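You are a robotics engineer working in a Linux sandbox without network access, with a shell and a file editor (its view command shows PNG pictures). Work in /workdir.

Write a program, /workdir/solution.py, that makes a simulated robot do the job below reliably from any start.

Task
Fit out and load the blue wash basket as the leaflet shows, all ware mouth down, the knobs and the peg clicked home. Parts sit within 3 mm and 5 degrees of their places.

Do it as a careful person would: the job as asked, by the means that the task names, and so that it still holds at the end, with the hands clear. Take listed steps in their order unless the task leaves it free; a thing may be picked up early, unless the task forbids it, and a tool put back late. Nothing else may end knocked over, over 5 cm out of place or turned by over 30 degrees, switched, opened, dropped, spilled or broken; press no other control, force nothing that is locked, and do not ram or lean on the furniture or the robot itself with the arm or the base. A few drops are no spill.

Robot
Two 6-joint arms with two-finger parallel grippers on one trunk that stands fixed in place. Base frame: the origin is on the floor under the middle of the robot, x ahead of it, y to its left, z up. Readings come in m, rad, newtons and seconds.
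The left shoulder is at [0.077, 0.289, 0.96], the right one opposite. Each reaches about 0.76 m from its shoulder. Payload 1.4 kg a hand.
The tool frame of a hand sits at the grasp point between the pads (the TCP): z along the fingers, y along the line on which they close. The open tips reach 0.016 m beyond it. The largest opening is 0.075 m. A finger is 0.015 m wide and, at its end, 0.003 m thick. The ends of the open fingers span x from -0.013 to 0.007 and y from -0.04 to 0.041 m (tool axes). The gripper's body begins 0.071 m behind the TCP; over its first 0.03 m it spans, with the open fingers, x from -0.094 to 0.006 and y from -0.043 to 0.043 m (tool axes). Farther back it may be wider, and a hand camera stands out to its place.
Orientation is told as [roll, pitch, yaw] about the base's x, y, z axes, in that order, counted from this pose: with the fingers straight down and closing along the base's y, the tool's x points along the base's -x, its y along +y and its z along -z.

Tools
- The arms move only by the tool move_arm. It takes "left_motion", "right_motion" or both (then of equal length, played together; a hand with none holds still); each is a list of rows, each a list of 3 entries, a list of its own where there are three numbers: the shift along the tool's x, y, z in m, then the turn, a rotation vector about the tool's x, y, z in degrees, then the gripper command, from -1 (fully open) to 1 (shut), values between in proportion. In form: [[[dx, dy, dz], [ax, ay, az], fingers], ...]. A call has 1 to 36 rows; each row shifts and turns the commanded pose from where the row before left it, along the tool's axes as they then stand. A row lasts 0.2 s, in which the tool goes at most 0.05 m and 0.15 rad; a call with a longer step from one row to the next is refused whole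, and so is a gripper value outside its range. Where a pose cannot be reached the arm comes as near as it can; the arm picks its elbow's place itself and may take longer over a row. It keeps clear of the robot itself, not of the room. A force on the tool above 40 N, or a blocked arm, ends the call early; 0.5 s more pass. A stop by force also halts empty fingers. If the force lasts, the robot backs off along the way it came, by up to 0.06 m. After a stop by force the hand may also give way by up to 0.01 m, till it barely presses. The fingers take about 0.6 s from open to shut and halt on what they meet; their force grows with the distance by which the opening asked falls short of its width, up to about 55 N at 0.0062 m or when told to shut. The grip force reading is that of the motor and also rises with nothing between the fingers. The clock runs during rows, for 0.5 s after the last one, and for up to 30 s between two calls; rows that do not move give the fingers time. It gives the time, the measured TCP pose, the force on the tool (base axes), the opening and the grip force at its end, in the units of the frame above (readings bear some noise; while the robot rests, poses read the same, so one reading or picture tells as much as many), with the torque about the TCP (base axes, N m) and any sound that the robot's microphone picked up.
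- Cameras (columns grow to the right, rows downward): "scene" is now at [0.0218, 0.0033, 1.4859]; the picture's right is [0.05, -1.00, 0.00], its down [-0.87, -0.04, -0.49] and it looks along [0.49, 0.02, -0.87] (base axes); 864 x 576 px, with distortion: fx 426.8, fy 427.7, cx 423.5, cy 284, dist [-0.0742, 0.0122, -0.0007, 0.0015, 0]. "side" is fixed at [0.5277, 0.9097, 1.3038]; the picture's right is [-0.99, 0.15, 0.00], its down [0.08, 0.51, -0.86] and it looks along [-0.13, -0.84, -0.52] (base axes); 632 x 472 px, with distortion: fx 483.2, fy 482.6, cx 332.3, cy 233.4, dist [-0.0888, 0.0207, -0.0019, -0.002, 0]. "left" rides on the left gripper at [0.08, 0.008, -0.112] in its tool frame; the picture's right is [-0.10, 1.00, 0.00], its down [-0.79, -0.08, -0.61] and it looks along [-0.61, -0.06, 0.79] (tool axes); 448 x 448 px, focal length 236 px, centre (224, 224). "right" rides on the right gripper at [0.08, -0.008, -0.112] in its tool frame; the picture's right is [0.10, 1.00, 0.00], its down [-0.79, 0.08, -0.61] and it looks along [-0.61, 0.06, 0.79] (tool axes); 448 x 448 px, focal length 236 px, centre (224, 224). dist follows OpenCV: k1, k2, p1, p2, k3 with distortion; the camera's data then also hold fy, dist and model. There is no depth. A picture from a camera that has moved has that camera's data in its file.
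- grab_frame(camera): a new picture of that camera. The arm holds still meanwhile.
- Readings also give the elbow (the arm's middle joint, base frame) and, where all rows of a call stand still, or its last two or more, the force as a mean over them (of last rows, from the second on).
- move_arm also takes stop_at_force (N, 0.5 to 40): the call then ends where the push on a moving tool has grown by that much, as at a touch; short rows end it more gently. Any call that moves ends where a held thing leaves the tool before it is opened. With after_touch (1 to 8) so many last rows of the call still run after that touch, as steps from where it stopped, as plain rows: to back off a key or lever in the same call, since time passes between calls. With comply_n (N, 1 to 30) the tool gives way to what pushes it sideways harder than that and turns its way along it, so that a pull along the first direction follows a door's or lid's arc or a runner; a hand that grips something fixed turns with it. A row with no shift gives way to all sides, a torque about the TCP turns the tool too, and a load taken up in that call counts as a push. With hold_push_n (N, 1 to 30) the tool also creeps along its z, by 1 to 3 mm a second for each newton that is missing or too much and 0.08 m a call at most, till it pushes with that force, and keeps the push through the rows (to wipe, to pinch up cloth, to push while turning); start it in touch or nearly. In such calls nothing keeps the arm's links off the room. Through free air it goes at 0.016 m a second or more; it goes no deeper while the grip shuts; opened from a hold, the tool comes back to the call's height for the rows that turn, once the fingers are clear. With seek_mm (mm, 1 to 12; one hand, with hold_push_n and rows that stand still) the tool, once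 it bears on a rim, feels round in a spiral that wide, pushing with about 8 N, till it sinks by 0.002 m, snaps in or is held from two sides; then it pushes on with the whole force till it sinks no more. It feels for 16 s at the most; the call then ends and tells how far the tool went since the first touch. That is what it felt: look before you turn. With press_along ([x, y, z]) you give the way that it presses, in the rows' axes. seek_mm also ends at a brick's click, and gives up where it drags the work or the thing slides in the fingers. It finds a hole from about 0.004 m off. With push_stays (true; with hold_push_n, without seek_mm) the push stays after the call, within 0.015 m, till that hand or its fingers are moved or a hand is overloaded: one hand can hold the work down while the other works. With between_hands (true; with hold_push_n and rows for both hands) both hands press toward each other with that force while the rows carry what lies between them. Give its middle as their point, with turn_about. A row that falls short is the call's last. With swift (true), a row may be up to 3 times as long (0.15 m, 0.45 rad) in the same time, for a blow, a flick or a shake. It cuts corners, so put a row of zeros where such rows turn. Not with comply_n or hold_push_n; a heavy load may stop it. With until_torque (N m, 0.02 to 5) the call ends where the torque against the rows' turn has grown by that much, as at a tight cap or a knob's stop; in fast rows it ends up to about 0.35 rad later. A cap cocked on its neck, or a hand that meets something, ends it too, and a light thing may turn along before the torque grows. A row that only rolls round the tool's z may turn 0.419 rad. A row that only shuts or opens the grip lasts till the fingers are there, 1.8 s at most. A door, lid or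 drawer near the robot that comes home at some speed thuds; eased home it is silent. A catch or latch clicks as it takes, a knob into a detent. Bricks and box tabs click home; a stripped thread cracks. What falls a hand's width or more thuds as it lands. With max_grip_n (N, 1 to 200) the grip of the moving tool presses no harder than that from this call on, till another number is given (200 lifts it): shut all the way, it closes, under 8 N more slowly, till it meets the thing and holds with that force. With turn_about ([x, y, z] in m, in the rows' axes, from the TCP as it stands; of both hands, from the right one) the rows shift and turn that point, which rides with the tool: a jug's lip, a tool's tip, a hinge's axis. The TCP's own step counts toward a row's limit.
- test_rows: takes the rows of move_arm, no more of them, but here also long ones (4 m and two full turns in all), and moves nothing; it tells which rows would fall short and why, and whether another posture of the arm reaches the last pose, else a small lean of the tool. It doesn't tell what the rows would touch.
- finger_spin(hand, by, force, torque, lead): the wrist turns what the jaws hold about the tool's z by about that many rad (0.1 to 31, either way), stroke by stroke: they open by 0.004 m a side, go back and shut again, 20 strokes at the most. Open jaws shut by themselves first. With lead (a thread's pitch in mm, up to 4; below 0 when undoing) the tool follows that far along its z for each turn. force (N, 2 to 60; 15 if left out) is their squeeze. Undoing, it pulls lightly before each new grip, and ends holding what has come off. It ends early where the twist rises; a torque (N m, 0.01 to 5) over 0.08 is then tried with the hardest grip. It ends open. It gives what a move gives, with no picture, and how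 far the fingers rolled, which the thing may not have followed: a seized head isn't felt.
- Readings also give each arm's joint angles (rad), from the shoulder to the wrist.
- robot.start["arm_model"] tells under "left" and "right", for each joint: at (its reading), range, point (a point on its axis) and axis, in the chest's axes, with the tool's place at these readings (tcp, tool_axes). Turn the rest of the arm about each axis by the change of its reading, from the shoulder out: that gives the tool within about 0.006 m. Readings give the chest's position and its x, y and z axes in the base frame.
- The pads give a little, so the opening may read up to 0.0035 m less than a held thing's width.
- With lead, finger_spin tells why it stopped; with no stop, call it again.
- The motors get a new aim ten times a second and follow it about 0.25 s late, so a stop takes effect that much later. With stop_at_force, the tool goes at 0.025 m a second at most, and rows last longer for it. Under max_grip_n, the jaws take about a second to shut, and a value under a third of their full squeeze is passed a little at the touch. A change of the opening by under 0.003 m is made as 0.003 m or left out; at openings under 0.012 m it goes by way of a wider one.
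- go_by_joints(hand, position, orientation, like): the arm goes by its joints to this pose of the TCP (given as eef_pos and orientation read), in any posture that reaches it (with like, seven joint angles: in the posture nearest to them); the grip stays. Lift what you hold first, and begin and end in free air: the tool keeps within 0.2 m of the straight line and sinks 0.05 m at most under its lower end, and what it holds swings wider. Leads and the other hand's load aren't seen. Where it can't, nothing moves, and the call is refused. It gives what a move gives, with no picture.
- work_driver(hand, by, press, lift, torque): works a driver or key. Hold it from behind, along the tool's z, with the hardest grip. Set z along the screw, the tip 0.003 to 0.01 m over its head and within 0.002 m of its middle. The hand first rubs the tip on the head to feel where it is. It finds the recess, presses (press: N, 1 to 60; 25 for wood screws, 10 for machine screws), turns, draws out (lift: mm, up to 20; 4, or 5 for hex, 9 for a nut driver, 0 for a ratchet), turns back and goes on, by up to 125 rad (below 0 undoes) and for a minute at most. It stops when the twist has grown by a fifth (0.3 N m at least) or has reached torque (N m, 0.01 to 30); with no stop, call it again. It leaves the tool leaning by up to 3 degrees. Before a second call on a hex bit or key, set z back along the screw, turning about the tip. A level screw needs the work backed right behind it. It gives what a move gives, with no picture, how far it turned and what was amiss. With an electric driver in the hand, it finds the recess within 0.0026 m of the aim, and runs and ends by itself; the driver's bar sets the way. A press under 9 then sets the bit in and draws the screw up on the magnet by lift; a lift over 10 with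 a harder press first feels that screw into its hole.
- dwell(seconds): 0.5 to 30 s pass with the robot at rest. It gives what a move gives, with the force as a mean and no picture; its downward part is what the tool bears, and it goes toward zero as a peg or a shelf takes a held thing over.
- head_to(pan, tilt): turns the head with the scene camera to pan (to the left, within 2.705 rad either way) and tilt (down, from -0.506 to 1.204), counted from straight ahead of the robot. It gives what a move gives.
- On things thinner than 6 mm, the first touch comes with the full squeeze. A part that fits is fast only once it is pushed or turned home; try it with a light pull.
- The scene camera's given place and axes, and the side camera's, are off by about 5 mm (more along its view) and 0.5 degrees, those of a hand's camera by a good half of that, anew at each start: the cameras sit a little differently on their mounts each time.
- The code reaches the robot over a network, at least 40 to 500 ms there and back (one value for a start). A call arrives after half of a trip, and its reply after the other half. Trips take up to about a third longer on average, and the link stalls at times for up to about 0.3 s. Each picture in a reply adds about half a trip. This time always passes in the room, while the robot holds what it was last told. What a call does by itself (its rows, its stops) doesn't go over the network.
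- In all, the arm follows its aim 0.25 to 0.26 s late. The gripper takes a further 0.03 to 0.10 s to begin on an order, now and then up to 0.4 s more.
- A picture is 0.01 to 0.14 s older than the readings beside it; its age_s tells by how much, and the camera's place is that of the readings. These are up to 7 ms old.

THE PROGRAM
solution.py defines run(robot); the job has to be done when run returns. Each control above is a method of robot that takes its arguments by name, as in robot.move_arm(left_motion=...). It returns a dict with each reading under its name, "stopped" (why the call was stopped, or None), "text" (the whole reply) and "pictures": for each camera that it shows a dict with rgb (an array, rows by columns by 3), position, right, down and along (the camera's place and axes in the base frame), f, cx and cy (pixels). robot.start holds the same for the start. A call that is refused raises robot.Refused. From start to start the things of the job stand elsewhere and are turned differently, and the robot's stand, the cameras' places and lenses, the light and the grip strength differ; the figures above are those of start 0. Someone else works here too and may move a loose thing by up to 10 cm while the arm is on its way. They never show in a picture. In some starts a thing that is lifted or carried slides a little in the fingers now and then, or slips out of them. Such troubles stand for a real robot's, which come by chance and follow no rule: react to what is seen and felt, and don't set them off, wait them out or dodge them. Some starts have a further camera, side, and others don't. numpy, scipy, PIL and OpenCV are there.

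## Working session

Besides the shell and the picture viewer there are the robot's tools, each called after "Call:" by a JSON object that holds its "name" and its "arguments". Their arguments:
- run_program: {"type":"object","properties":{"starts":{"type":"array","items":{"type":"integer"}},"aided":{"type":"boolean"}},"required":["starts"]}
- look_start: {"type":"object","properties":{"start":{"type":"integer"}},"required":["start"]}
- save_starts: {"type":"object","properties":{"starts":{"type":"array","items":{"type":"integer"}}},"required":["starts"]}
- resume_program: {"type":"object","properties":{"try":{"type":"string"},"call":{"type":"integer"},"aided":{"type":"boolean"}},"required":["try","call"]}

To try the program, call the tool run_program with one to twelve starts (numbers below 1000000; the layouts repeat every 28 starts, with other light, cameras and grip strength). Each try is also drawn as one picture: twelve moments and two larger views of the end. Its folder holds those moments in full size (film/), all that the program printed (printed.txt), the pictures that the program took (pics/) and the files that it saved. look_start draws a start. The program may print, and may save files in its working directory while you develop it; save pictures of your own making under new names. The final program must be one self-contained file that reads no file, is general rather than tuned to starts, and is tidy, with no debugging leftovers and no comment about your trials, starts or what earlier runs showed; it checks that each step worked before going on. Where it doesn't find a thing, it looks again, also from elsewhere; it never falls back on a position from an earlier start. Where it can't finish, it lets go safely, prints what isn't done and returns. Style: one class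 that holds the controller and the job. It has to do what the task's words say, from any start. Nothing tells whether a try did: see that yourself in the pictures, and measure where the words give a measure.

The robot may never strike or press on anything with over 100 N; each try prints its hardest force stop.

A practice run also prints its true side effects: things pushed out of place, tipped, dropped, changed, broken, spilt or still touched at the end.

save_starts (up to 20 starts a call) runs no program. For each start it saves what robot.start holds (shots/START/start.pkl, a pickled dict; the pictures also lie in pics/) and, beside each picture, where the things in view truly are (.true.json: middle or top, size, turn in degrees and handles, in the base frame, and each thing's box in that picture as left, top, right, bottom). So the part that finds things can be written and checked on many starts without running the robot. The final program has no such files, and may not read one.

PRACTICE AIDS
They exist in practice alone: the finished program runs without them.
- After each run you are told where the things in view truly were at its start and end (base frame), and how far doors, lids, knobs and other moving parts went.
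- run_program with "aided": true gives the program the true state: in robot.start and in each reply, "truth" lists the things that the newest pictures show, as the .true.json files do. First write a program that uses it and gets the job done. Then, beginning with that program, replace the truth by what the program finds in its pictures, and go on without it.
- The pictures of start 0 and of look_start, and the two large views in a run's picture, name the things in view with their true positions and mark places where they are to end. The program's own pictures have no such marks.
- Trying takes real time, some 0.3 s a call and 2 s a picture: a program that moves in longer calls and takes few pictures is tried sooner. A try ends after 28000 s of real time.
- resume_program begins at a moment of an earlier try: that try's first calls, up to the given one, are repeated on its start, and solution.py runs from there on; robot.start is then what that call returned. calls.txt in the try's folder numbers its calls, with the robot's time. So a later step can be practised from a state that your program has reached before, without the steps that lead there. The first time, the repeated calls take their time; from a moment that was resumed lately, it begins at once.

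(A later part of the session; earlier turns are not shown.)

```bash
cd /workdir; cat src/e_find.py; cat src/h_look.py
```

```text
def visible_edges(view, edges, form):
    """A model for fit_edges: those of the edges that the thing itself does not hide."""
    def model(T):
        return edge_normals(view, edges[~hidden(view.T[:3, 3], apply(T, edges[:, :3]), [(form, T)])], T)
    return model


def fit_basket(view, T, covariance, solids=(), coarse=False):
    """The basket's pose from its silhouette (if coarse), then its rim and handles, then the floor's holes."""
    start = T
    if coarse:
        size = int(0.016 * view.f / np.linalg.norm(view.T[:3, 3] - T[:3, 3])) | 1
        mask = cv2.morphologyEx(colour_mask(view, "blue"), cv2.MORPH_CLOSE,
                                cv2.getStructuringElement(cv2.MORPH_ELLIPSE, (size, size)))
        T = fit_edges(view, cv2.GaussianBlur(100 * mask.astype(np.float32), (0, 0), size / 10),
                      lambda T: outline(view, BASKET.hulls, T), T, covariance,
                      [3 * size, 2 * size, size, 0.6 * size, 0.3 * size + 1], solids).T
    image = contrast(view, "blue")
    rim = fit_edges(view, image, visible_edges(view, BASKET_TOP_EDGES, BASKET), T, covariance, [7, 5, 3], solids, start)
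    fit = fit_edges(view, image, visible_edges(view, np.vstack([BASKET.edges, BASKET_TOP_EDGES]), BASKET), rim.T,
                    covariance, [4, 3, 2, 2], solids, start)
    fit.rim, fit.stray = rim.score, stray_share(view, fit.T)
    return fit


def stray_share(view, T):
    """The share of the blue around a basket at T that does not belong to it."""
    pixels = np.argwhere((colour_mask(view, "blue") * view.valid)[::3, ::3])[:, ::-1] * 3.0
    inside, near = (hidden(view.T[:3, 3], on_plane(view, pixels, TABLE), [(form, T)]).sum()
                    for form in (BASKET_BOUNDS, BASKET_SURROUNDS))
    return 1 - inside / max(near, 1)


def find_basket(view, like=None):
    """The basket's pose from the scene camera, or None. Which way round it is goes by the socket, or is like that."""
    mask = cv2.morphologyEx(colour_mask(view, "blue"), cv2.MORPH_CLOSE, np.ones((5, 5)))
    n, _, stats, middles = cv2.connectedComponentsWithStats(mask)
    fits = []
    for i in 1 + np.argsort(-stats[1:, 4])[:2]:
        if stats[i, 4] > 1500:
            middle = on_plane(view, middles[i], TABLE + 0.025)
            fits += [fit_basket(view, pose([*middle[:2], TABLE], rz(turn)),
                                doubt([0.03, 0.03, 0.002], [0.004, 0.004, 0.4]), coarse=True)
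                     for turn in rad(np.arange(0, 180, 18))]
    best = max(fits, key=lambda fit: fit.count, default=None)
    if best is None or best.score < 0.15:
        return None
    T = pose([*best.T[:2, 3], TABLE], rz(yaw_of(best.T)))
    socket, opposite = (find_ring(view, best.T @ pose([0, y, RIM]), 0.002)[0] for y in (-POST, POST))
    right_way = socket > opposite if like is None else T[:3, 0] @ like[:3, 0] > 0
    return T if right_way else T @ pose(turn=rz(np.pi))


def find_ring(view, T, reach):
    """How clearly a white ring with a dark hole shows near the origin of the frame T, and where."""
    steps = np.arange(-reach, reach + 1e-6, 0.001)
    image, middles = contrast(view, "white"), np.array(list(product(steps, steps, [0])))
    ring = sample(image, project(view, T, middles[:, None] + np.vstack([0.006 * circle(12), 0.008 * circle(12)])))
    hole = sample(image, project(view, T, middles[:, None] + np.vstack([0.001 * circle(3), 0.003 * circle(8)])))
    values = np.percentile(ring, 20, axis=1) - hole.mean(1)
    return values.max(), apply(T, middles[values.argmax()])


def attitudes(kind, fallen):
    """The ways in which a part can rest on a level surface: as it is to end and, if fallen, others."""
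    if not kind.round:
        return [rz(a) @ rx(roll) for a in rad(np.arange(0, 180, 3)) for roll in rad([0, 90, -90][:1 + 2 * fallen])]
    toppled = [rx(np.pi)] * (kind is not KNOB) + [rz(a) @ ry(np.pi / 2) for a in rad(np.arange(0, 360, 20))]
    return [np.eye(3)] + toppled * fallen


def any_attitudes(kind, like):
    """The ways in which a part can lie or lean on other things; a divider's length runs about as in the pose like."""
    if not kind.round:
        return [rz(yaw_of(like) + a) @ rx(roll)
                for a in rad(np.arange(-12, 13, 4)) for roll in rad(np.arange(0, 360, 30))]
    return attitudes(kind, True) + [rz(a) @ ry(lean) for a in rad(np.arange(0, 360, 40))
                                    for lean in rad([25, 58, 122, 155]) if lean < 2.5 or kind is not KNOB]


def resting_height(kind, turn):
    """The height of a part's middle over the surface that it rests on; an upright peg stands in its holder."""
    return 0.024 if kind is PEG and turn[2, 2] > 0.98 else -(kind.corners @ turn[2]).min()


def scan(view, kind, turns, support, allowed):
    """Slides the part's silhouette over the picture; gives (score, pose) for its best places, best first."""
    mask = colour_mask(view, kind.form.colour)
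    soft = cv2.GaussianBlur(mask.astype(np.float32), (0, 0), 0.7)
    plain = soft * (1 - 0.4 * pattern(view)) if kind is SAUCE_POT else soft
    pixel = (view.T[2, 3] - TABLE) / view.f
    stride = max(2, int(0.003 / pixel)) if kind is SAUCE_POT else max(1, int(0.003 / pixel + 0.5))
    spots = np.argwhere((cv2.dilate(mask, np.ones((3, 3))) * view.valid)[::stride, ::stride])[:, ::-1] * float(stride)
    spots = spots[allowed(on_plane(view, spots, TABLE + TRAY_TOP + kind.below))]
    tiles, found = (spots // 48) @ [1, 100], []
    for tile in np.unique(tiles):
        at = spots[tiles == tile]
        ground = support(on_plane(view, at.mean(0), TABLE + TRAY_TOP + kind.below))
        for turn in turns:
            z = ground + resting_height(kind, turn)
            T = pose(on_plane(view, at.mean(0), z), turn)
            points, normals = outline(view, kind.form.hulls, T, 0.008 / pixel)
            rim = (project(view, T, points) - at.mean(0))[::1 + len(points) // 60]
            step = normals[::1 + len(points) // 60] * max(1.0, 0.7 * stride)
            inner, outer = at[:, None] + rim - step, at[:, None] + rim + step
            seen = is_valid(view, outer)
            if kind is SAUCE_POT:
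                ways = np.round(np.arctan2(step[:, 1], step[:, 0]) * 8 / np.pi).astype(int) % 8
                x, y = np.clip(np.round(at[:, None] + rim).astype(int), 0, np.array(soft.shape[::-1]) - 1).T
                edge = np.clip(sharp_edges(view, stride // 2)[y.T, x.T, ways] - 0.5, 0, 1) * sample(soft, inner)
            else:
                edge = sample(soft, inner) - sample(soft, outer)
            body = sample(plain, at[:, None] + 0.6 * rim)
            score = (edge * seen).sum(1) / (seen.sum(1) + 0.2 * (~seen).sum(1)) * (0.3 + 0.7 * body.mean(1))
            for i in np.argsort(-score)[:1 if len(turns) > 2 else 4]:
                found.append((score[i], pose(on_plane(view, at[i], z), turn)))
    return sorted(found, key=lambda f: -f[0])


def fit_part(view, kind, T, covariance, reach, solids=()):
    """Refines a part's pose from up to reach pixels away."""
    reaches, colour = [r for r in (24, 16, 11, 7, 4.5) if r <= reach] + [3], kind.form.colour
    fit = Record(T=T)
    if kind is GRID:
        edges = kind.form.edges
        for stage in (reaches, [3, 2, 2]):
            bars = edges[:, :3] - 0.0025 * edges[:, 6:]
            pixels = project(view, fit.T, bars)
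            pixels = pixels[is_valid(view, pixels) & ~hidden(view.T[:3, 3], apply(fit.T, bars), solids)]
            grey = np.median(sample(view.rgb, pixels), axis=0) if len(pixels) else 0
            image = -np.sqrt(((contrast(view, "grey") - grey) ** 2).sum(2) + 25)
            fit = fit_edges(view, image, visible_edges(view, edges, kind.form), fit.T, covariance, stage, solids, T, 14)
    else:
        for stage, image in ((reaches, colour), ([2.5, 2], "steel" if kind.round else colour)):
            fit = fit_edges(view, contrast(view, image), lambda T: outline(view, kind.form.hulls, T, 2.5), fit.T,
                            covariance, stage, solids, T, 14)
    fit.prior, fit.covariance = covariance, np.linalg.inv(np.linalg.inv(covariance) + fit.information)
    return fit


def colour_share(view, kind, fit):
    """How well the inside of a fitted outline has the part's colour, from 0 to 1."""
    if kind is GRID or not fit.count:
        return 1.0
    inside = fit.pixels - fit.normals * (3 if kind.round else 1.2) * min(1, 0.3 / (view.T[2, 3] - TABLE) + 0.2)
    inside = inside[is_valid(view, inside)]
    return min(1, 1.4 * sample(colour_mask(view, kind.form.colour), inside).sum() / max(1, len(inside)))


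def smoothness(view, kind, fit):
    """Steel has no colour of its own, but shows little detail inside its outline: how well that holds, from 0 to 1."""
    if kind is not SAUCE_POT or not fit.count:
        return 1.0
    inside = np.vstack([share * fit.pixels + (1 - share) * fit.pixels.mean(0) for share in (0.25, 0.5, 0.75)])
    return np.clip(1.6 - 1.7 * np.mean(sample(pattern(view), inside) * is_valid(view, inside)), 0, 1)


def track_part(view, kind, T, covariance, loose, solids=()):
    """The best fit near the expected pose or, when one is clearly better, as far off as loose allows.

    A divider's long edges fit wherever it lies along them, so its ends count apart.
    """
    best, slides = None, (0.015, -0.015, 0.03, -0.03) if kind in DIVIDERS and loose[0, 0] > 0.005**2 else ()
    for reach, share, slide in [(7, 0, 0), (11, 0.25, 0), (24, 1, 0)] + [(16, 1, slide) for slide in slides]:
        fit = fit_part(view, kind, T @ pose([slide, 0, 0]), covariance + share * loose, reach, solids)
        fit.score *= 0.5 + 0.5 * colour_share(view, kind, fit)
        if slides and fit.count:
            ends = np.abs(fit.points[:, 0]) > 0.094
            fit.score *= 0.5 + 0.5 * (fit.found[ends].sum() + 0.5) / (ends.sum() + 1)
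        if best is None or fit.score > best.score + 0.12 and fit.count > best.count:
            best = fit
        if best.score > 0.7 or not loose.any():
            break
    return best


def track_grid(view, T, covariance, solids):
    """The grid's holes fit almost as well a pitch off, so fits from all round the expected pose are compared."""
    fits = [fit_part(view, GRID, T @ pose([*(0.65 * GRID_PITCH * step), 0]), covariance, 11, solids)
            for step in product((0, -1, 1), repeat=2)]
    return max(fits, key=lambda fit: fit.score + 0.04 * (fit is fits[0]))


def find_part(view, kind, turns, support, lift, allowed, known, fallen):
    """Fits, best first, of a part that lies where allowed, so high over its support, and is none of those known."""
    colour, height = kind.form.colour, view.T[2, 3] - TABLE
    for form, T in known:
        if form.colour == colour or colour not in HUES and form.colour in ("grey", "dark", "steel"):
            view = without(view, form.hulls, T)
    guesses = (scan_grid(view, TABLE + TRAY_TOP + lift + 0.005, allowed) if kind is GRID
               else scan(view, kind, turns, lambda point: support(point) + lift, allowed))
    fits, tried, lean = [], [], 0.25 if fallen and height < 0.4 else 0.02
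    for score, T in guesses:
        if len(tried) > 4 + 8 * fallen or score < 0.2:
            break
        if all(np.linalg.norm(T[:3, 3] - other[:3, 3]) > 0.012 or T[:3, 2] @ other[:3, 2] < 0.85 for other in tried):
            tried.append(T)
            spread = doubt([0.006, 0.006, 0.003 + lean / 60], [lean, lean, 0.2], T)
            fit = fit_part(view, kind, T, spread, 3 + 1.2 / height, known)
            fit.score *= colour_share(view, kind, fit)
            fit.rank = fit.score * score
            fits.append(fit)
    return sorted((fit for fit in fits if fit.score > 0.3), key=lambda fit: -fit.rank)


def scan_grid(view, z, allowed):
    """Matches the grid's pattern of edges with a view of the table from above; gives (score, pose)."""
    cell = 0.002
    ground = np.meshgrid(np.arange(0.1, 1.0, cell), np.arange(-0.45, 0.85, cell), [z], indexing="ij")
    ground = np.stack(ground, -1)[:, :, 0]
    wanted = allowed(ground.reshape(-1, 3)).reshape(ground.shape[:2])
    pixels = project(view, np.eye(4), ground)
    top = sample(contrast(view, "white"), pixels)
    energy = np.sqrt(np.hypot(cv2.Sobel(top, -1, 1, 0, ksize=1), cv2.Sobel(top, -1, 0, 1, ksize=1)))
    energy *= sample(colour_mask(view, "grey") * view.valid, pixels, cv2.BORDER_CONSTANT)
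    edges, found = GRID_SHAPE.edges, []
    marks = np.vstack([edges[:, :3] + t * edges[:, 3:6] for t in (-0.003, -0.001, 0.001, 0.003)])
    for angle in rad(np.arange(0, 180, 3)):
        template = np.zeros((151, 151), np.float32)
        template[tuple(np.round((marks @ rz(angle).T)[:, :2] / cell + 75).astype(int).T)] = 1
        match = cv2.matchTemplate(energy, cv2.GaussianBlur(template, (0, 0), 0.7), cv2.TM_CCOEFF_NORMED)
        match *= wanted[75:-75, 75:-75] * (match == cv2.dilate(match, np.ones((7, 7))))
        for i in np.argsort(-match, axis=None)[:3]:
            row, column = np.unravel_index(i, match.shape)
            found.append((match[row, column], pose(ground[row + 75, column + 75] - GRID_FACE * UP, rz(angle))))
    return sorted(found, key=lambda f: -f[0])

    # ------------------------------------------------------------ looking

    def look(self, hand):
        """A picture from a hand, placed by the calibrated arm, with the fingers masked out."""
        arm = self.arms[hand]
        view = make_view(self.robot.grab_frame(camera=hand)["pictures"][hand])
        self.take_joints(hand, inverse(hand, view.T @ inv(CAMERA_IN_TOOL[hand])))
        view.valid[300:] = 0
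        view.T, fingers = arm.mount, finger_hulls(self.opening(hand))
        if len(arm.mounts) < 7 and self.opening(hand) > 0.07:
            fit = fit_edges(view, contrast(view, "dark"), lambda T: outline(view, fingers, T, 3),
                            np.eye(4), doubt(0.006, 1e-5), [24, 16, 10, 5, 3, 2], strong=8)
            if fit.score > 0.5:
                arm.mounts.append(arm.mount[:3, 3] - fit.T[:3, 3])
                view.T = arm.mount = pose(np.median(arm.mounts, axis=0), arm.mount[:3, :3])
        view = without(view, fingers, np.eye(4), 2)
        view.T, view.hand, view.doubt, other = self.tool(hand) @ arm.mount, hand, NO_DOUBT, OTHER[hand]
        view = without(view, finger_hulls(self.opening(other)), self.tool(other), 2)
        return without_spheres(view, self.other_arm(hand)[FINGER_SPHERES:])

    def watch(self, hand, part):
        """A picture of a part at the basket from aside, by the idle hand; None if the basket is not made out."""
        arm, point = self.arms[hand], self.pose_of(part)[:3, 3]
        if arm.watching is not None and np.linalg.norm(point - arm.watching) < 0.05:
            view = self.look(hand)
        else:
            self.set_fingers(hand, FULL_OPENING)
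            view = self.look_at(hand, 0.6 * point + 0.4 * self.basket()[:3, 3], 0.26 if part.kind.round else 0.31,
                                0, 22, part, aside=True)
            arm.watching = point
        fit = self.match_basket(view)
< truncated lines 260-318 >
...and the basket's place by it."""
        hand, B, fit = view.hand, self.basket(), self.match_basket(view)
        arm = self.arms[hand]
        if fit is None:
            return False
        jump = to_vector(inv(B) @ fit.T)[[0, 1, 5]]
        if arm.looks > 3 or arm.looks and np.linalg.norm(jump[:2]) > 0.015:
            drift = np.square([0.0002, 0.0002, 0.001]) + 0.3 * jump[[1, 0, 2]] ** 2 + 0.3 * jump**2
            self.covariance[18:, 18:] += np.diag(drift)
        seen = inv(self.tool(hand)) @ fit.T

        def misfit(state):
            return to_vector(inv(self.modelled_pose(hand, arm.q, state)) @ self.basket(state) @ inv(seen))

        noise = moved_doubt(np.linalg.inv(fit.information + np.eye(6)), seen) + LOOK_NOISE
        state = self.state
        for _ in range(3):
            error = misfit(state)
            H = np.array([misfit(state + 1e-5 * e) - error for e in np.eye(21)]).T / 1e-5
            gain = self.covariance @ H.T @ np.linalg.inv(H @ self.covariance @ H.T + noise)
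            state = self.state - gain @ (error + H @ (self.state - state))
        self.state, self.covariance = state, self.covariance - gain @ H @ self.covariance
        arm.local = to_pose(LOOK_NOISE @ np.linalg.solve(noise, misfit(state)))
        arm.looks, self.basket_misses = arm.looks + 1, 0
        view.T = self.tool(hand) @ arm.mount
        return True

    def sight_part(self, view, part, more_doubt, arm_doubt=NO_DOUBT):
        """Fits a part near where it is thought to be, and corrects its pose and that of an arm that holds it."""
        T, noise = self.pose_of(part), arm_doubt
        if part.frame not in ("table", view.hand):
            noise = noise + moved_doubt(view.doubt, inv(T) @ self.basket()) + doubt(0.0004, 0.002)
        if part.frame == view.hand and part.width < 0.01 or part.frame == OTHER[view.hand] and part.kind.round:
            loose = NO_DOUBT
        elif part.frame in SIDE:
            loose = doubt([0.006, 0.0005, 0.006], [0.01, 0.12, 0.01], part.T)
        elif part.frame == "basket" and part.kind not in WARE:
            loose = doubt([0.001, 0.001, 0.006], [0.01, 0.08, 0.01])
        else:
            loose = doubt([0.012, 0.012, 0], [0, 0, 0.12], T)
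        if part.kind is GRID and part.frame != view.hand:
            fit = track_grid(view, T, part.covariance + more_doubt + noise + 0.1 * loose, self.standing(part))
        else:
            fit = track_part(view, part.kind, T, part.covariance + more_doubt + noise, loose, self.standing(part))
        if fit.score < 0.35:
            return False
        pull, own = np.linalg.solve(fit.prior, to_vector(inv(T) @ fit.T)), fit.prior - noise
        step = own @ pull
        part.T = part.T @ to_pose(step)
        part.covariance = own - own @ np.linalg.solve(fit.prior + np.linalg.inv(fit.information + np.eye(6)), own)
        if part.frame in SIDE:
            part.covariance += doubt(0.4 * np.linalg.norm(step[:3]), 0.3 * np.linalg.norm(step[3:]))
            self.arms[part.frame].local = self.arms[part.frame].local @ part.T @ to_pose(arm_doubt @ pull) @ inv(part.T)
        return True

    def refit_held(self, view, part, tilts, slide=0.002):
        """Finds which of those tilts a part has swung to in the fingers, where it may also have slid so far."""
        tool, fits, pivot = self.tool(part.frame), [], pose(PAD if part.kind in WARE else part.T[:3, 3])
        for tilt in tilts:
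            held = pivot @ pose(turn=ry(rad(tilt - grip_tilt(inv(part.T))))) @ inv(pivot) @ part.T
            spread = doubt([slide, 0.0005, slide], [0.02, 0.1, 0.02], held)
            fits.append(fit_part(view, part.kind, tool @ held, spread, 5 + 3000 * slide, self.standing(part)))
        best = max(fits, key=lambda fit: fit.score * np.sqrt(fit.count) * (grip_tilt(inv(fit.T) @ tool) < tilts[0] + 4))
        if best.score > 0.5 or part.kind is PEG:
            part.T, part.covariance = inv(tool) @ best.T, best.covariance + doubt(0.0005, 0.02)

    def scene_views(self):
        """Views of the table from the head, with both hands out of the way."""
        for hand in SIDE:
            self.park(hand)
        for pan, tilt in ((0.1, 1.0), (-0.3, 0.95), (0.45, 0.95)):
            self.robot.head_to(pan=pan, tilt=tilt)
            yield make_view(self.robot.grab_frame(camera="scene")["pictures"]["scene"])

    def hand_views(self):
        """Views of the table from the hands, for what the head cannot see."""
        for hand, x, y in (("right", -0.15, 0), ("right", 0.03, -0.05), ("right", -0.08, 0.22), ("left", -0.08, 0.28),
                           ("left", -0.1, 0.55), ("left", 0.05, 0.55)):
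            yield self.look_at(hand, apply(self.trays[0][1], [x, y, 0]), 0.3)

    def on_table(self, points):
        if not self.trays:
            return (np.abs(points[..., 0] - self.basket()[0, 3]) < 0.27) & (np.abs(points[..., 1] - 0.08) < 0.6)
        x, y = (points - self.trays[0][1][:3, 3])[..., :2].T
        return (x > -0.265) & (x < np.where(y > 0.45, 0.2, 0.125)) & (y > -0.27) & (y < 0.85)

    def collect(self, view, kind, allowed, fallen=False):
        """Adds the parts of that kind that are missed and show in the view. Tells whether all are known now."""
        def unseen(points):
            return allowed(points) & (distance(points, [(KNOB.form, T) for T in self.mirages]) > 0.01)

        while len(self.of_kind(kind)) < len(kind.places):
            fits = find_part(view, kind, attitudes(kind, fallen), self.support, 0, unseen, self.standing(), fallen)
            if not fits or fits[0].rank < (0.33 if kind is KNOB else 0.15):
                return False
            T = fits[0].T
            part = Record(number=next(self.numbers), kind=kind, place=None, stagings=0, tried=[], clicked=False,
                          fallen=False, upset=False, examined=not fallen and kind is not KNOB)
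            self.set_pose(part, self.at_rest(part, T) if part.examined else T)
            part.covariance = doubt([0.005, 0.005, 0.001], [0.003, 0.003, 0.03], T)
            self.parts.append(part)
        return True

    def at_rest(self, part, T):
        """The pose T made level, and set on the surface under it."""
        return pose([*T[:2, 3], self.support(T[:3, 3]) + resting_height(part.kind, np.eye(3))], rz(yaw_of(T)))

    def of_kind(self, kind):
        return [part for part in self.parts if part.kind is kind]

    def placed(self, *kinds):
        return [part for part in self.parts if part.kind in kinds and part.place is not None]

    def survey(self):
        """Finds the basket, the parts and the trays that these stand on."""
        def in_the_rows(points):
            return np.linalg.norm((points[:, None] - self.ware_rows()[1])[..., :2], axis=2).min(1) < 0.007

        B = None
        for view in self.scene_views():
            B = find_basket(view) if B is None else B
            if B is None:
                continue
            self.state[18:] = [*B[:2, 3], yaw_of(B)]
            found = [self.collect(view, kind, self.on_table) for kind in (TASTING_CUP, MILK_POT, *DIVIDERS, GRID)]
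            if sum(part.kind in WARE for part in self.parts) >= 4:
                found.append(self.collect(view, SAUCE_POT, in_the_rows))
                self.place_trays()
                found += [self.collect(view, KNOB, self.on_table), self.collect(view, PEG, self.on_table, True)]
                if all(found):
                    break
        return len(self.trays) == 2

    def ware_rows(self):
        """The ware stands in three rows of three. Gives their turn, and the spots that go with the ware found."""
        ware = np.array([self.pose_of(part)[:3, 3] for part in self.parts if part.kind in WARE])
        steps = (ware[:, None] - ware).reshape(-1, 3)
        steps = steps[np.abs(np.linalg.norm(steps, axis=1) - WARE_PITCH) < 0.012]
        turn = rz(np.median(wrap(np.arctan2(steps[:, 1], steps[:, 0]), np.pi / 2)) if len(steps) else 0)
        cells = np.round((ware - ware[0]) @ turn / WARE_PITCH)
        spans = [np.arange(min(c.min(), c.max() - 2), max(c.max(), c.min() + 2) + 1) for c in cells.T[:2]]
        first = np.median(ware - WARE_PITCH * cells @ turn.T, axis=0)
        return turn, first + WARE_PITCH * np.array([*product(*spans, [0])]) @ turn.T

    def place_trays(self):
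        """The ware's rows lie about the middle of its tray, and the dividers side by side in their rack."""
        turn, spots = self.ware_rows()
        middle = spots.mean(0)
        self.trays = [(WARE_TRAY, pose([*middle[:2], TABLE], turn))]
        self.bounds = [STAND, (BACKDROP, pose([*middle[:2], TABLE]))]
        plates = [self.pose_of(part) for part in self.parts if part.kind in DIVIDERS]
        if plates:
            turn = rz(np.median([wrap(yaw_of(T) + np.pi / 2, np.pi) for T in plates]))
            self.trays.append((RACK_TRAY, pose([*np.mean([T[:2, 3] for T in plates], axis=0), TABLE], turn)))
        self.fixtures = [(PEG_HOLDER, self.trays[0][1] @ pose(HOLDER_PLACE))] + [(RAILS, T) for _, T in self.trays[1:]]

    def locate_holder(self, hand):
        top = shifted(self.fixtures[0][1], HOLDER_TOP * UP)
        clearness, middle = find_ring(self.look_at(hand, top[:3, 3], 0.17), top, 0.02)
        if clearness > 20:
            self.fixtures[0] = (PEG_HOLDER, pose(middle - HOLDER_TOP * UP))

    def search(self, kind):
        """Looks for the missed parts of that kind, from the head and then from the hands."""
        return any(self.collect(view, kind, self.on_table, fallen=True)
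                   for view in chain(self.scene_views(), self.hand_views()))

    def find_basket_again(self, hand):
        """Looks for the basket after it was not where it was thought to be."""
        self.basket_misses += 1
        for view in self.scene_views():
            B = find_basket(view, self.basket())
            if B is not None:
                self.move_basket_estimate(B)
                if self.sight_basket(self.look_at(OTHER[hand] if self.held(hand) else hand, B[:3, 3], 0.27)):
                    return True
        return False

    def move_basket_estimate(self, B):
        self.state[18:] = [*B[:2, 3], yaw_of(B)]
        self.covariance[18:, 18:] += np.diag(np.square([0.01, 0.01, 0.05]))

    def calibrate(self, hand):
        """Learns how an arm's readings are off, from views of the basket in different postures."""
        self.set_fingers(hand, FULL_OPENING)
        for yaw, tilt in ((0, 15), (60, 0), (-60, 10), (0, -5), (0, 32), (30, 10), (-30, 20)):
            view = self.look_at(hand, self.basket()[:3, 3] + 0.02 * UP, 0.27, yaw, tilt)
            if not self.sight_basket(view):
                self.find_basket_again(hand)
            if self.arms[hand].looks >= 5:
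                return True
        return self.arms[hand].looks >= 3

    def align_with_head(self, hand):
        """Shifts a freshly calibrated arm's frame onto the head's, in case the basket was moved meanwhile."""
        B = find_basket(next(self.scene_views()), self.basket())
        shift = np.zeros(2) if B is None else (B - self.basket())[:2, 3]
        if np.linalg.norm(shift) > 0.006:
            self.errors(hand)[1][:2] += shift
            self.state[18:20] += shift
            self.calibrate(hand)

    def likeliest_fit(self, part, views):
        """The fit near a part's last known place that agrees best with two views and rests on something; or None."""
        def nearby(points):
            return np.linalg.norm((points - point)[:, :2], axis=1) < 0.06 + lift / 2

        kind, point, solids = part.kind, self.pose_of(part)[:3, 3], self.standing(part)
        guesses = [T for T in (self.pose_of(part), *(self.basket() @ place for place in self.open_places(kind)))
                   if np.linalg.norm((T[:3, 3] - point)[:2]) < 0.04]
        best, alone = (0.9, None), distance(point[None], solids)[0] > 0.04 + kind.corners.max()
        for lift, (first, second) in product((0, 0.013, 0.038, 0.025, 0.055, 0.072), (views, views[::-1])):
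            if first is views[0] and (best[0] > 1.6 or lift and alone):
                break
            turns = any_attitudes(kind, self.pose_of(part))
            fits = find_part(first, kind, turns, self.support, lift, nearby, solids, True)
            for fit in fits + [fit_part(first, kind, T, doubt(0.004, turn), 11, solids)
                               for T in guesses for turn in (0.01, 0.1) if not lift]:
                other = fit_part(second, kind, fit.T, fit.covariance + 3 * LOOK_NOISE, 11, solids)
                fit = fit_part(first, kind, other.T, other.covariance + 3 * LOOK_NOISE, 5, solids)
                points = apply(other.T, kind.surface)
                lowest = points[points[:, 2].argmin()]
                gap = min(distance(points, self.obstacles(part)).min(), lowest[2] - self.support(lowest))
                score = sum(f.score * colour_share(view, kind, f) * smoothness(view, kind, f) * min(1, f.count / 20)
                            for view, f in ((first, fit), (second, other)))
                score += 0.04 * (other.T[2, 2] > 0.97 and kind is not PEG) - 0.5 * (not -0.007 < gap < 0.013)
                best = (score, other) if score > best[0] else best
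        return best[1]

    def examine(self, part):
        """Looks at a part from two sides to settle where and how it lies. Forgets it if it is not there."""
        kind, point = part.kind, self.pose_of(part)[:3, 3]
        hand = "left" if point[1] > 0.03 else "right"
        self.set_fingers(hand, FULL_OPENING)
        views = []
        for yaw in (-40, 40):
            views.append(self.look_at(hand, point, 0.14 + 2 * kind.corners.max() ** 1.2, yaw, 0, part))
            if part.frame == "basket":
                self.sight_basket(views[-1])
        fit = self.likeliest_fit(part, views)
        if fit is None:
            self.parts.remove(part)
            self.mirages += [pose(point)] * (not part.tried)
            return False
        T, part.covariance, part.examined = fit.T, fit.covariance, True
        if T[2, 2] > 0.98 and abs(self.at_rest(part, T)[2, 3] - T[2, 3]) < 0.005:
            T = self.at_rest(part, T)
            part.covariance = doubt([0.002, 0.002, 0.0005], [0.008, 0.008, 0.02])
        if kind is KNOB and T[2, 2] > 0.9:
            hole = sum(find_ring(view, T @ pose(0.009 * UP), 0.002)[0] for view in views)
            T = T @ pose(turn=rx(np.pi * (hole > 16)))
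        self.set_pose(part, T)
        for other in self.neighbours(part, 0.18 if part.upset else 0.13):
            sighted = [self.sight_part(view, other, doubt([0.003, 0.003, 0], 0, other.T)) for view in views]
            other.examined = any(sighted) or not part.upset
        part.upset = False
        return True

    def neighbours(self, part, within):
        return [other for other in self.parts if other.frame == "table" and other.examined and other is not part
                and np.linalg.norm((other.T - self.pose_of(part))[:3, 3]) < within]
```

```bash
cd /workdir; cat src/i_job.py
```

```text
    # ------------------------------------------------------------ bringing the basket within reach

    def basket_room(self, poses):
        """For each pose of the basket, its gap from the trays and, less room for fingers, from the loose parts."""
        points = np.vstack([apply(B, BASKET_FOOT) for B in poses])
        room = np.minimum(distance(points, self.trays), distance(points + 0.008 * UP, self.loose_things()) - 0.012)
        return room.reshape(len(poses), -1).min(1)

    def basket_spot(self, turns, wish):
        """The place nearest to the wished one where the basket has room in each of those turns."""
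        tray = self.trays[0][1][:3, 3]
        spots = [np.array([x, y, TABLE]) for x in np.arange(max(tray[0] - 0.127, 0.4), tray[0] - 0.01, 0.01)
                 for y in np.arange(tray[1] + 0.24, tray[1] + 0.37, 0.005)]
        room = np.min([self.basket_room([pose(spot, rz(turn)) for spot in spots]) for turn in turns], axis=0)
        return spots[np.argmin(np.linalg.norm((spots - wish)[:, :2], axis=1) - 12 * np.minimum(room, 0.009))]

    def basket_route(self, goal):
        """Poses that lead the basket to the goal, by way of a place with room to turn if it needs one."""
        B = self.basket()
        route = level_path(B, goal)
        if self.basket_room(route).min() < min(0.004, self.basket_room([B, goal]).min() - 0.001):
            spot = self.basket_spot([yaw_of(T) for T in route[::2]], (B + goal)[:3, 3] / 2)
            stops = [B, pose(spot, B[:3, :3]), pose(spot, goal[:3, :3]), goal]
            route = [T for a, b in zip(stops, stops[1:]) for T in level_path(a, b)]
        return route

    def drag_basket(self, hand, route):
        """Takes the basket by the wall that leads farthest along the route, and slides it that far."""
        B, choices = self.basket(), []
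        others = self.bounds + self.fixtures + self.things(*[part for part in self.parts if part.frame == "basket"])
        for G, opening in BASKET_GRASPS:
            if self.raised(hand, B @ G, HOVER, 0) is None or self.posture_cost(hand, B @ G) > 3:
                continue
            costs = np.array([self.posture_cost(hand, T @ G) for T in route])
            costs[gaps(self.spheres(hand, [T @ G for T in route], opening), others) < 0.01] = np.inf
            n = np.argmax(np.r_[costs, np.inf] > 3)
            if n and gaps(self.spheres(hand, [B @ G], opening), self.obstacles())[0] > 0.003:
                choices.append((n - 0.3 * costs[:n].mean() + 1.5 * G[2, 0] - 20 * G[2, 3], n, G, opening))
        if not choices:
            return False
        _, n, G, opening = max(choices, key=lambda choice: choice[0])
        self.set_fingers(hand, opening)
        if not self.travel(hand, shifted(B @ G, HOVER * UP)) or not self.sight_basket(self.look(hand)):
            return self.find_basket_again(hand)
        if np.linalg.norm((self.basket() - B)[:3, 3]) > 0.01:
            return True
        self.glide(hand, shifted(self.basket() @ G, 0.025 * UP))
        if self.glide(hand, self.basket() @ G):
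            self.set_fingers(hand, 0, max_grip_n=45)
            self.drive(hand, [self.joints(hand, shifted(T @ G, 0.001 * UP)) for T in route[:n]], free=False)
            self.move_basket_estimate(self.tool(hand) @ inv(G))
            self.relax(hand)
            self.set_fingers(hand, opening)
        self.back_off(hand)
        return (self.sight_basket(self.look_at(hand, self.basket()[:3, 3] + 0.02 * UP, 0.25))
                or self.find_basket_again(hand))

    def arrange_basket(self):
        """Slides the basket to where both hands reach all of it, its socket toward the robot."""
        goal = pose(self.basket_spot([-np.pi / 2], np.array([0.25, 0, TABLE])), rz(-np.pi / 2))
        for _ in range(7):
            if self.basket_near(goal, 0.012, 6) or not any(
                    self.drag_basket(hand, self.basket_route(goal)) for hand in SIDE if self.arms[hand].looks):
                break
        self.arranged = self.basket()

    def basket_near(self, T, shift, degrees):
        off = to_vector(inv(T) @ self.basket())
        return np.linalg.norm(off[:2]) < shift and abs(off[5]) < rad(degrees)

    # ------------------------------------------------------------ picking and placing

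    def relax(self, hand):
        """Takes the push off whatever the hand bears on."""
        arm = self.arms[hand]
        self.send(hand, [forward(hand, arm.q + arm.lag.mean(0))] * 2)

    def back_off(self, hand, height=HOVER):
        top = self.raised(hand, self.tool(hand), height)
        if top is None or not self.glide(hand, top, free=False):
            self.send(hand, [shifted(self.read_pose(hand), height * share * UP) for share in (0.3, 0.6, 1, 1)])

    def approach(self, move):
        """Brings the open hand over the part and measures it from there. Tells whether it lies as planned."""
        hand, part, planned = move.hand, move.part, self.pose_of(move.part)
        for attempt in range(3):
            before = self.pose_of(part)
            top = self.raised(hand, before @ move.grip, HOVER)
            if top is None or not (self.glide if attempt else self.travel)(hand, top):
                return False
            view = self.look(hand)
            if part.frame == "basket" and not self.sight_basket(view):
                self.find_basket_again(hand)
                return False
            if not self.sight_part(view, part, doubt([0.002, 0.002, 0.0012], [0.003, 0.003, 0.01], before)):
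                part.examined = False
                return False
            if np.linalg.norm((self.pose_of(part) - before)[:3, 3]) < 0.005:
                break
        error = (self.pose_of(part) - planned)[:3, 3] * [1, 1, 0]
        if np.linalg.norm(error) < 0.015 and len(part.tried) == 1:
            for other in self.neighbours(part, 0.25):
                other.T = shifted(other.T, 0.7 * error)
        return np.linalg.norm(error) < 0.02

    def grip(self, move):
        """Closes the hand on the part. Tells whether it holds it."""
        hand, part, opening = move.hand, move.part, move.width + move.part.kind.leeway + 0.002
        self.set_fingers(hand, opening)
        if not self.approach(move):
            return False
        move.origin, move.clicks = self.pose_of(part), self.clicks
        goal = move.origin @ move.grip
        above = shifted(goal, 0.022 * unit(UP - goal[2, 1] * goal[:3, 1]))
        reached = (self.settle(hand, above, PAD[None], 0.0012) and self.reply[hand + "_wrist_force"][2] < 5
                   and self.glide(hand, goal, 0.008))
        if reached and abs((self.tool(hand) - goal)[2, 3]) > 0.003:
            reached = self.glide(hand, goal, 0.008, free=False) and (self.tool(hand) - goal)[2, 3] < 0.007
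        if reached and self.close_on(hand, part, move.grip, move.width):
            return True
        self.set_fingers(hand, opening)
        self.glide(hand, above, free=False)
        self.back_off(hand, 0.03)
        part.examined, part.upset = False, True
        return False

    def close_on(self, hand, part, G, width):
        """Shuts the fingers. If they halt at about that width, the part is theirs, in the grasp G."""
        self.set_fingers(hand, 0, max_grip_n=part.kind.squeeze)
        if not max(0.0014, width - 0.008) < self.opening(hand) < width + 0.005:
            return False
        self.set_pose(part, self.pose_of(part), hand)
        part.T[1, 3], part.width = inv(G)[1, 3], self.opening(hand)
        part.covariance = part.covariance + doubt([0.001, 0.0007, 0.001], 0.03 if part.kind.round else 0.004, part.T)
        return True

    def check_hold(self, hand, view=None):
        """Measures how the part sits in the fingers, given a view. If it is gone, it is to be looked for below."""
        part = self.held(hand)
        if self.opening(hand) > max(0.0014, part.width - 0.006):
            seen = not view or self.sight_part(view, part, doubt(0.0003, 0.008 if part.kind.round else 0.002, part.T))
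            if not seen and part.kind in (*WARE, KNOB):
                self.refit_held(view, part, np.arange(180, -180, -12), 0.007)
                part.fallen = part.fallen or self.pose_of(part)[2, 2] < 0.8
            return True
        self.set_pose(part, self.at_rest(part, self.pose_of(part)))
        part.examined, part.upset = False, True
        self.set_fingers(hand, 0.03)
        return False

    def observe(self, move):
        """Measures the part in the hand and the basket, by the hand's own camera and from aside by the other's."""
        hand, part = move.hand, move.part
        view = self.look(hand)
        if not self.check_hold(hand, view):
            return False
        if move.target.frame == "table":
            return True
        sighted = part.kind is not GRID and self.sight_basket(view)
        second = self.watch(OTHER[hand], part)
        return second and self.sight_part(second, part, doubt([0.0008, 0.0002, 0.001], [0.002, 0.012, 0.002], part.T),
                                          LOOK_NOISE if sighted else doubt(0.003, 0.01)) or sighted

    def goal(self, move, height, aside=(0, 0)):
        """The tool's pose that holds the part so high above its target."""
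        return shifted(self.pose_of(move.target) @ move.spin @ inv(move.part.T), [*aside, height])

    def offsets(self, move):
        """How far the feet of the held part are from where they are to rest."""
        feet = move.part.kind.feet
        return apply(self.pose_of(move.part), feet) - apply(self.pose_of(move.target) @ move.spin, feet)

    def line_up(self, move, height, within, aside=(0, 0)):
        return self.settle(move.hand, self.goal(move, height, aside), apply(move.part.T, move.part.kind.feet), within)

    def way_to_hold(self, move, T, staging):
        return self.holds(move.hand, move.part, T, (inv(move.part.T), move.width), 0.3,
                          staging and self.may_lean(move.part, T))

    def let_down(self, move, start, end, aside=(0, 0)):
        """Lowers the held part along its target's plumb line, with care from the height start to the height end."""
        foot = apply(move.part.T, move.part.kind.feet).mean(0)
        return (self.glide(move.hand, self.goal(move, start, aside), 0.004, free=False)
                and self.creep(move.hand, self.goal(move, end, aside), foot, start - end - 0.005))

    def carry(self, move, height):
        """Brings the held part over its target, and again if it or the basket is then seen to have shifted."""
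        hand, part, target = move.hand, move.part, move.target
        for _ in range(3):
            cost, move.spin = self.way_to_hold(move, self.pose_of(target), target.place is None)
            if cost > BLOCKED + 18 or not self.travel(hand, self.goal(move, height)):
                return False
            before = self.goal(move, height)
            if self.observe(move):
                change = to_vector(inv(before) @ self.goal(move, height))
                if np.linalg.norm(change[:3]) < 0.012 and np.linalg.norm(change[3:]) < rad(5):
                    return True
            elif not (self.held(hand) and self.find_basket_again(hand)):
                return False
        return False

    def swing_peg(self, move):
        """Turns the peg in a light grip, by its pin against the holder, till it points along the fingers."""
        hand, part, deeper, gain = move.hand, move.part, -0.002, 0
        for _ in range(7):
            tilt = grip_tilt(inv(part.T))
            if PUSH_TILTS[0] < tilt < PUSH_TILTS[1]:
                return True
            if gain < 5:
                self.locate_holder(hand)
                deeper = min(deeper + 0.002, 0.002)
            path = self.stroke(hand, part.T)[1]
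            if path is None:
                return False
            path, way = [shifted(T, -deeper * UP) for T in path], unit((path[1] - path[0])[:3, 3])
            if not (self.travel(hand, shifted(path[0], 0.03 * UP)) and self.settle(hand, path[0], PAD[None], 0.002)):
                return False
            self.set_fingers(hand, 0, max_grip_n=1)
            self.push(hand, path[1:], part.T[:3, 3], np.outer(np.minimum(0.5 * np.arange(len(path)), 1.3), way))
            for force in (2.0, 2.7, 3.4):
                if (path[-1] - self.tool(hand))[:3, 3] @ way < 0.0015:
                    break
                self.push(hand, path[-1:], part.T[:3, 3], [force * way])
            self.glide(hand, shifted(path[-1], 0.03 * UP - 0.01 * way), 0.007, free=False)
            self.set_fingers(hand, 0, max_grip_n=PEG.squeeze)
            view = self.look(hand)
            self.refit_held(view, part, np.arange(tilt + 4, max(-10, tilt - 80), -8))
            if not self.check_hold(hand, view):
                return False
            gain = tilt - grip_tilt(inv(part.T))
        return False

    def hand_over(self, move):
        """Passes a divider that is held by its edges to the other hand, which takes it by its faces."""
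        giver, taker, part = move.hand, OTHER[move.hand], move.part
        _, T, G = self.meeting(giver, part, part.T, move.target.place)
        if T is None:
            return False
        self.set_fingers(taker, 0.032)
        if not (self.travel(giver, T @ inv(part.T)) and self.check_hold(giver, self.look(giver))
                and self.travel(taker, self.pose_of(part) @ G @ pose(-0.11 * UP))):
            return False
        for back in (0.06, 0.03):
            reached = self.glide(taker, self.pose_of(part) @ G @ pose(-back * UP))
            self.sight_part(self.look(taker), part, NO_DOUBT, doubt(0.004, 0.02))
        taken = reached and self.glide(taker, self.pose_of(part) @ G, 0.008) and self.close_on(taker, part, G, 0.003)
        if taken:
            move.hand, move.grip, move.width = taker, G, 0.003
            part.covariance = doubt([0.003, 0.0003, 0.003], [0.005, 0.04, 0.005], part.T)
        idle = OTHER[move.hand]
        self.set_fingers(idle, 0.056)
        self.glide(idle, self.tool(idle) @ pose(-0.07 * UP), free=False)
        self.park(idle)
        return self.check_hold(move.hand) and taken

    def lower_ware(self, move):
        """Lets a cup down into its cell and sets it on the middle of it."""
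        hand, entry = move.hand, move.part.kind.entry
        if not (self.line_up(move, entry + 0.004, 0.0025)
                and self.glide(hand, self.goal(move, 0.014), 0.008, free=False)
                and self.check_hold(hand) and self.offsets(move)[0, 2] < 0.022):
            return False
        self.sight_basket(self.look(hand))
        for _ in range(3):
            self.let_down(move, 0.008, 0)
            off = self.offsets(move)[0]
            if np.linalg.norm(off[:2]) < 0.0013 and off[2] < 0.005:
                break
            self.glide(hand, self.goal(move, 0.015), free=False)
        else:
            self.let_down(move, 0.008, 0)
        return True

    def thread(self, move):
        """Feels the part into its guides, into its socket or onto its studs, and takes it home."""
        hand, kind, jams = move.hand, move.part.kind, 0
        for attempt, aside in enumerate(POKES):
            if not (self.line_up(move, kind.entry + 0.012, 0.002, aside) and (attempt % 3 or self.observe(move))
                    and self.let_down(move, kind.entry + 0.007, kind.entry - 0.005, aside)):
                return False
            if self.offsets(move)[:, 2].max() > kind.entry - 0.004:
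                self.press(hand, self.tool(hand), apply(move.part.T, kind.feet).mean(0), [1, 2, 3, 3])
            if not self.observe(move):
                return False
            off = self.offsets(move)
            depth, astray = kind.entry - off[:, 2].max(), np.abs(off[:, :2]).max()
            if depth > 0.0028 and astray < 0.0035 or kind is PEG and depth > 0.0006 and astray < 0.002:
                if self.take_home(move):
                    return True
                jams += kind in PUSH_FITS
            self.glide(hand, self.goal(move, kind.entry + 0.013, aside), free=False)
            if jams == 3:
                break
        return False

    def take_home(self, move):
        """Lets a threaded part down to its seat. A peg or knob is pushed till it clicks.

        A divider slides the last of its way by itself, should the fingers come down on one that crosses it.
        """
        hand, part, force = move.hand, move.part, 0
        if part.kind not in PUSH_FITS:
            self.glide(hand, self.goal(move, -0.006), 0.006, free=False)
            self.relax(hand)
            return self.offsets(move)[:, 2].max() < (0.016 if part.kind is UPPER else 0.007)
        seat = shifted(self.tool(hand), -self.offsets(move)[0, 2] * UP)
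        for most in (22, 29, 36):
            if self.clicks > move.clicks or self.reply[hand + "_wrist_force"][2] > 32 or self.reply["stopped"]:
                break
            self.press(hand, seat, part.T[:3, 3], np.linspace(force, most, 7)[1:])
            force = most
        self.press(hand, self.tool(hand), part.T[:3, 3], [force / 2, 3])
        self.relax(hand)
        part.clicked = self.clicks > move.clicks
        return part.clicked

    def lift(self, move):
        """Draws the held part up, a leaning divider set upright first. If it is caught, it is put back and let go."""
        hand, part, start = move.hand, move.part, self.tool(move.hand)
        if part.width < 0.01 and abs(start[2, 1]) > 0.08:
            foot = apply(self.pose_of(part), part.kind.feet).mean(0)
            roll = to_pose([0, 0, 0, *np.arcsin(start[2, 1]) * unit(np.cross(UP, start[:3, 1]))])
            self.glide(hand, shifted(roll @ shifted(start, -foot), foot + 0.002 * UP), 0.008, free=False)
        height = self.tool(hand)[2, 3] + HOVER
        self.back_off(hand)
        caught = self.tool(hand)[2, 3] < height - 0.009 and self.reply[hand + "_wrist_force"][2] < -3
        if caught and self.check_hold(hand):
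            self.glide(hand, start, 0.008, free=False)
            self.let_go(move)
        return self.held(hand) and self.check_hold(hand, self.look(hand))

    def put(self, move):
        """Lifts the held part, carries it to its target and seats it there."""
        kind, seating = move.part.kind, move.target.place is not None
        if not (self.lift(move)
                and (not seating or kind is not PEG or self.swing_peg(move))
                and (not seating or kind not in DIVIDERS or move.width < 0.01 or self.hand_over(move))
                and self.carry(move, 0.016 + (kind.entry if move.target.frame == "basket" else 0.008))):
            return False
        if kind in WARE and move.target.frame == "basket":
            return self.lower_ware(move)
        return self.thread(move) if seating else self.let_down(move, 0.007, -0.002)

    def set_aside(self, move):
        """Sets the held part down at a free place, or where it was taken from, when it cannot go to its target."""
        part = move.part
        stages = self.stages(part, False) + (self.stages(part, True) if part.kind is PEG or part.fallen else [])
        places = [(self.way_to_hold(move, T, True)[0] + 6 * (part.kind in WARE and T[2, 2] < 0.8), T)
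                  for T in stages + [move.origin]]
        for cost, T in sorted(places, key=lambda place: place[0])[:3]:
            move.target = self.stage_at(T)
            if self.check_hold(move.hand) and cost < BLOCKED and self.put(move):
                self.let_go(move)
            if not self.held(move.hand):
                return
        self.put_down(move.hand)

    def put_down(self, hand):
        """Lowers the held part onto whatever is under it, and lets it go."""
        part = self.held(hand)
        points, solids = apply(self.pose_of(part), part.kind.surface), self.obstacles(part)
        drop = next(d for d in count(0, 0.002) if distance(points - d * UP, solids).min() < 0.002)
        self.glide(hand, shifted(self.tool(hand), -drop * UP), free=False)
        self.let_go(Record(hand=hand, part=part, width=part.width))

    def let_go(self, move):
        self.set_pose(move.part, self.pose_of(move.part))
        self.set_fingers(move.hand, move.width + move.part.kind.leeway)
        self.back_off(move.hand)
        move.part.examined = False

    def check_place(self, part, place, hand):
        """Measures where a part has come to rest in the basket, and tells whether that is its place."""
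        kind, sightings = part.kind, 0
        wanted = min((place @ spin for spin in kind.spins), key=lambda T: np.linalg.norm(T - part.T))
        if kind in WARE:
            part.T, part.covariance = pose([*part.T[:2, 3], place[2, 3]]), doubt([0.002, 0.002, 0.0003], 0.008)
        else:
            part.T = shifted(wanted, (part.T - place)[2, 3] * UP * (kind.round and not part.clicked))
            part.covariance = doubt([0.0002 if kind in DIVIDERS else 0.001, 0.0006, 0.003], [0.008, 0.03, 0.005])
        for yaw in () if part.clicked else (-35, 35, 0):
            view = self.look_at(hand, self.pose_of(part)[:3, 3], 0.2 if kind.round else 0.28, yaw,
                                0 if kind in WARE else 20, part)
            if self.sight_basket(view):
                sightings += self.sight_part(view, part, NO_DOUBT)
            else:
                self.find_basket_again(hand)
            if sightings == 2 or sightings and kind in WARE and np.linalg.norm((part.T - place)[:2, 3]) < 0.001:
                break
        off = apply(part.T, kind.feet) - apply(wanted, kind.feet)
        allowed = min(0.0016 + 0.00025 * len(part.tried), 0.0026) if kind in WARE else 0.003
        part.examined = part.clicked or sightings > 0
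        seated = np.linalg.norm(off[:, :2], axis=1).max() < allowed and off[:, 2].max() < 0.005
        part.place = place if part.clicked or sightings and seated and kind not in PUSH_FITS else None
        return part.place is not None

    # ------------------------------------------------------------ the job

    def open_places(self, kind):
        """The empty places for that kind, the farthest from the right hand first."""
        places = [T for T in kind.places if not any(part.place is T for part in self.parts)]
        return sorted(places, key=lambda T: -np.linalg.norm((self.basket() @ T)[:2, 3] - [0.06, -0.3]))

    def next_move(self, kind):
        """The move that goes toward filling an open place, first of all with a part that is in the basket."""
        loose = [part for part in self.of_kind(kind) if part.place is None and part.examined]
        loose, places = [part for part in loose if part.frame == "basket"] or loose, self.open_places(kind)
        for part, place in product(loose, places):
            if np.linalg.norm((self.pose_of(part) - self.basket() @ place)[:2, 3]) < 0.025:
                return self.plan([part], place)
        return self.plan(loose, places[0]) if loose else None

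    def take_stock(self, kind):
        """Settles how each part lies that is in doubt, and looks for those of that kind that are missed."""
        for _ in range(4):
            for part in sorted(self.parts, key=lambda part: not part.upset):
                if not part.examined:
                    self.examine(part)
            if len(self.of_kind(kind)) == len(kind.places):
                break
            self.search(kind)

    def fit_one(self, kind):
        """One move toward filling the next open place of that kind. Tells whether it is worth going on."""
        self.take_stock(kind)
        if not self.basket_near(self.arranged, 0.03, 12):
            self.arrange_basket()
        move = self.next_move(kind)
        if move is None:
            return False
        move.part.tried.append(move.way)
        if not self.grip(move):
            return True
        move.part.stagings += move.target.place is None
        off = self.offsets(move)[0]
        threaded = kind in PUSH_FITS and np.linalg.norm(off[:2]) < 0.004 and off[2] < kind.entry - 0.002
        if threaded and move.target.place is not None and self.take_home(move) or self.put(move):
            self.let_go(move)
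            if move.target.place is not None:
                self.check_place(move.part, move.target.place, move.hand)
        elif self.held(move.hand):
            self.set_aside(move)
        return True

    def do_step(self, kind):
        for _ in range(3 * len(kind.places) + 8):
            if not self.open_places(kind) or self.basket_misses > 2 or not self.fit_one(kind):
                break
        return not self.open_places(kind)

    def inspect(self):
        """Checks all the ware once more before the grid covers it, and puts right what has shifted."""
        for part in self.placed(*WARE):
            self.check_place(part, part.place, "right")
        return all(self.do_step(kind) for kind in WARE)

    def prepare(self):
        if not (self.survey() and self.calibrate("left")):
            return False
        self.align_with_head("left")
        self.arrange_basket()
        if not self.calibrate("right"):
            return False
        self.locate_holder("right")
        return True

    def work(self):
        return self.prepare() and all((kind is not GRID or self.inspect()) and self.do_step(kind) for kind in STEPS)

    def run(self):
        try:
            self.work()
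        except (self.robot.Refused, np.linalg.LinAlgError) as error:
            print("Stopped early:", error)
        for hand in sorted(SIDE, key=lambda hand: not self.held(hand)):
            if self.held(hand):
                self.put_down(hand)
            self.park(hand)
        for kind in STEPS:
            if self.open_places(kind):
                print(f"Not done: {len(self.open_places(kind))} x {kind.name}")


def run(robot):
    BasketLoader(robot).run()
```

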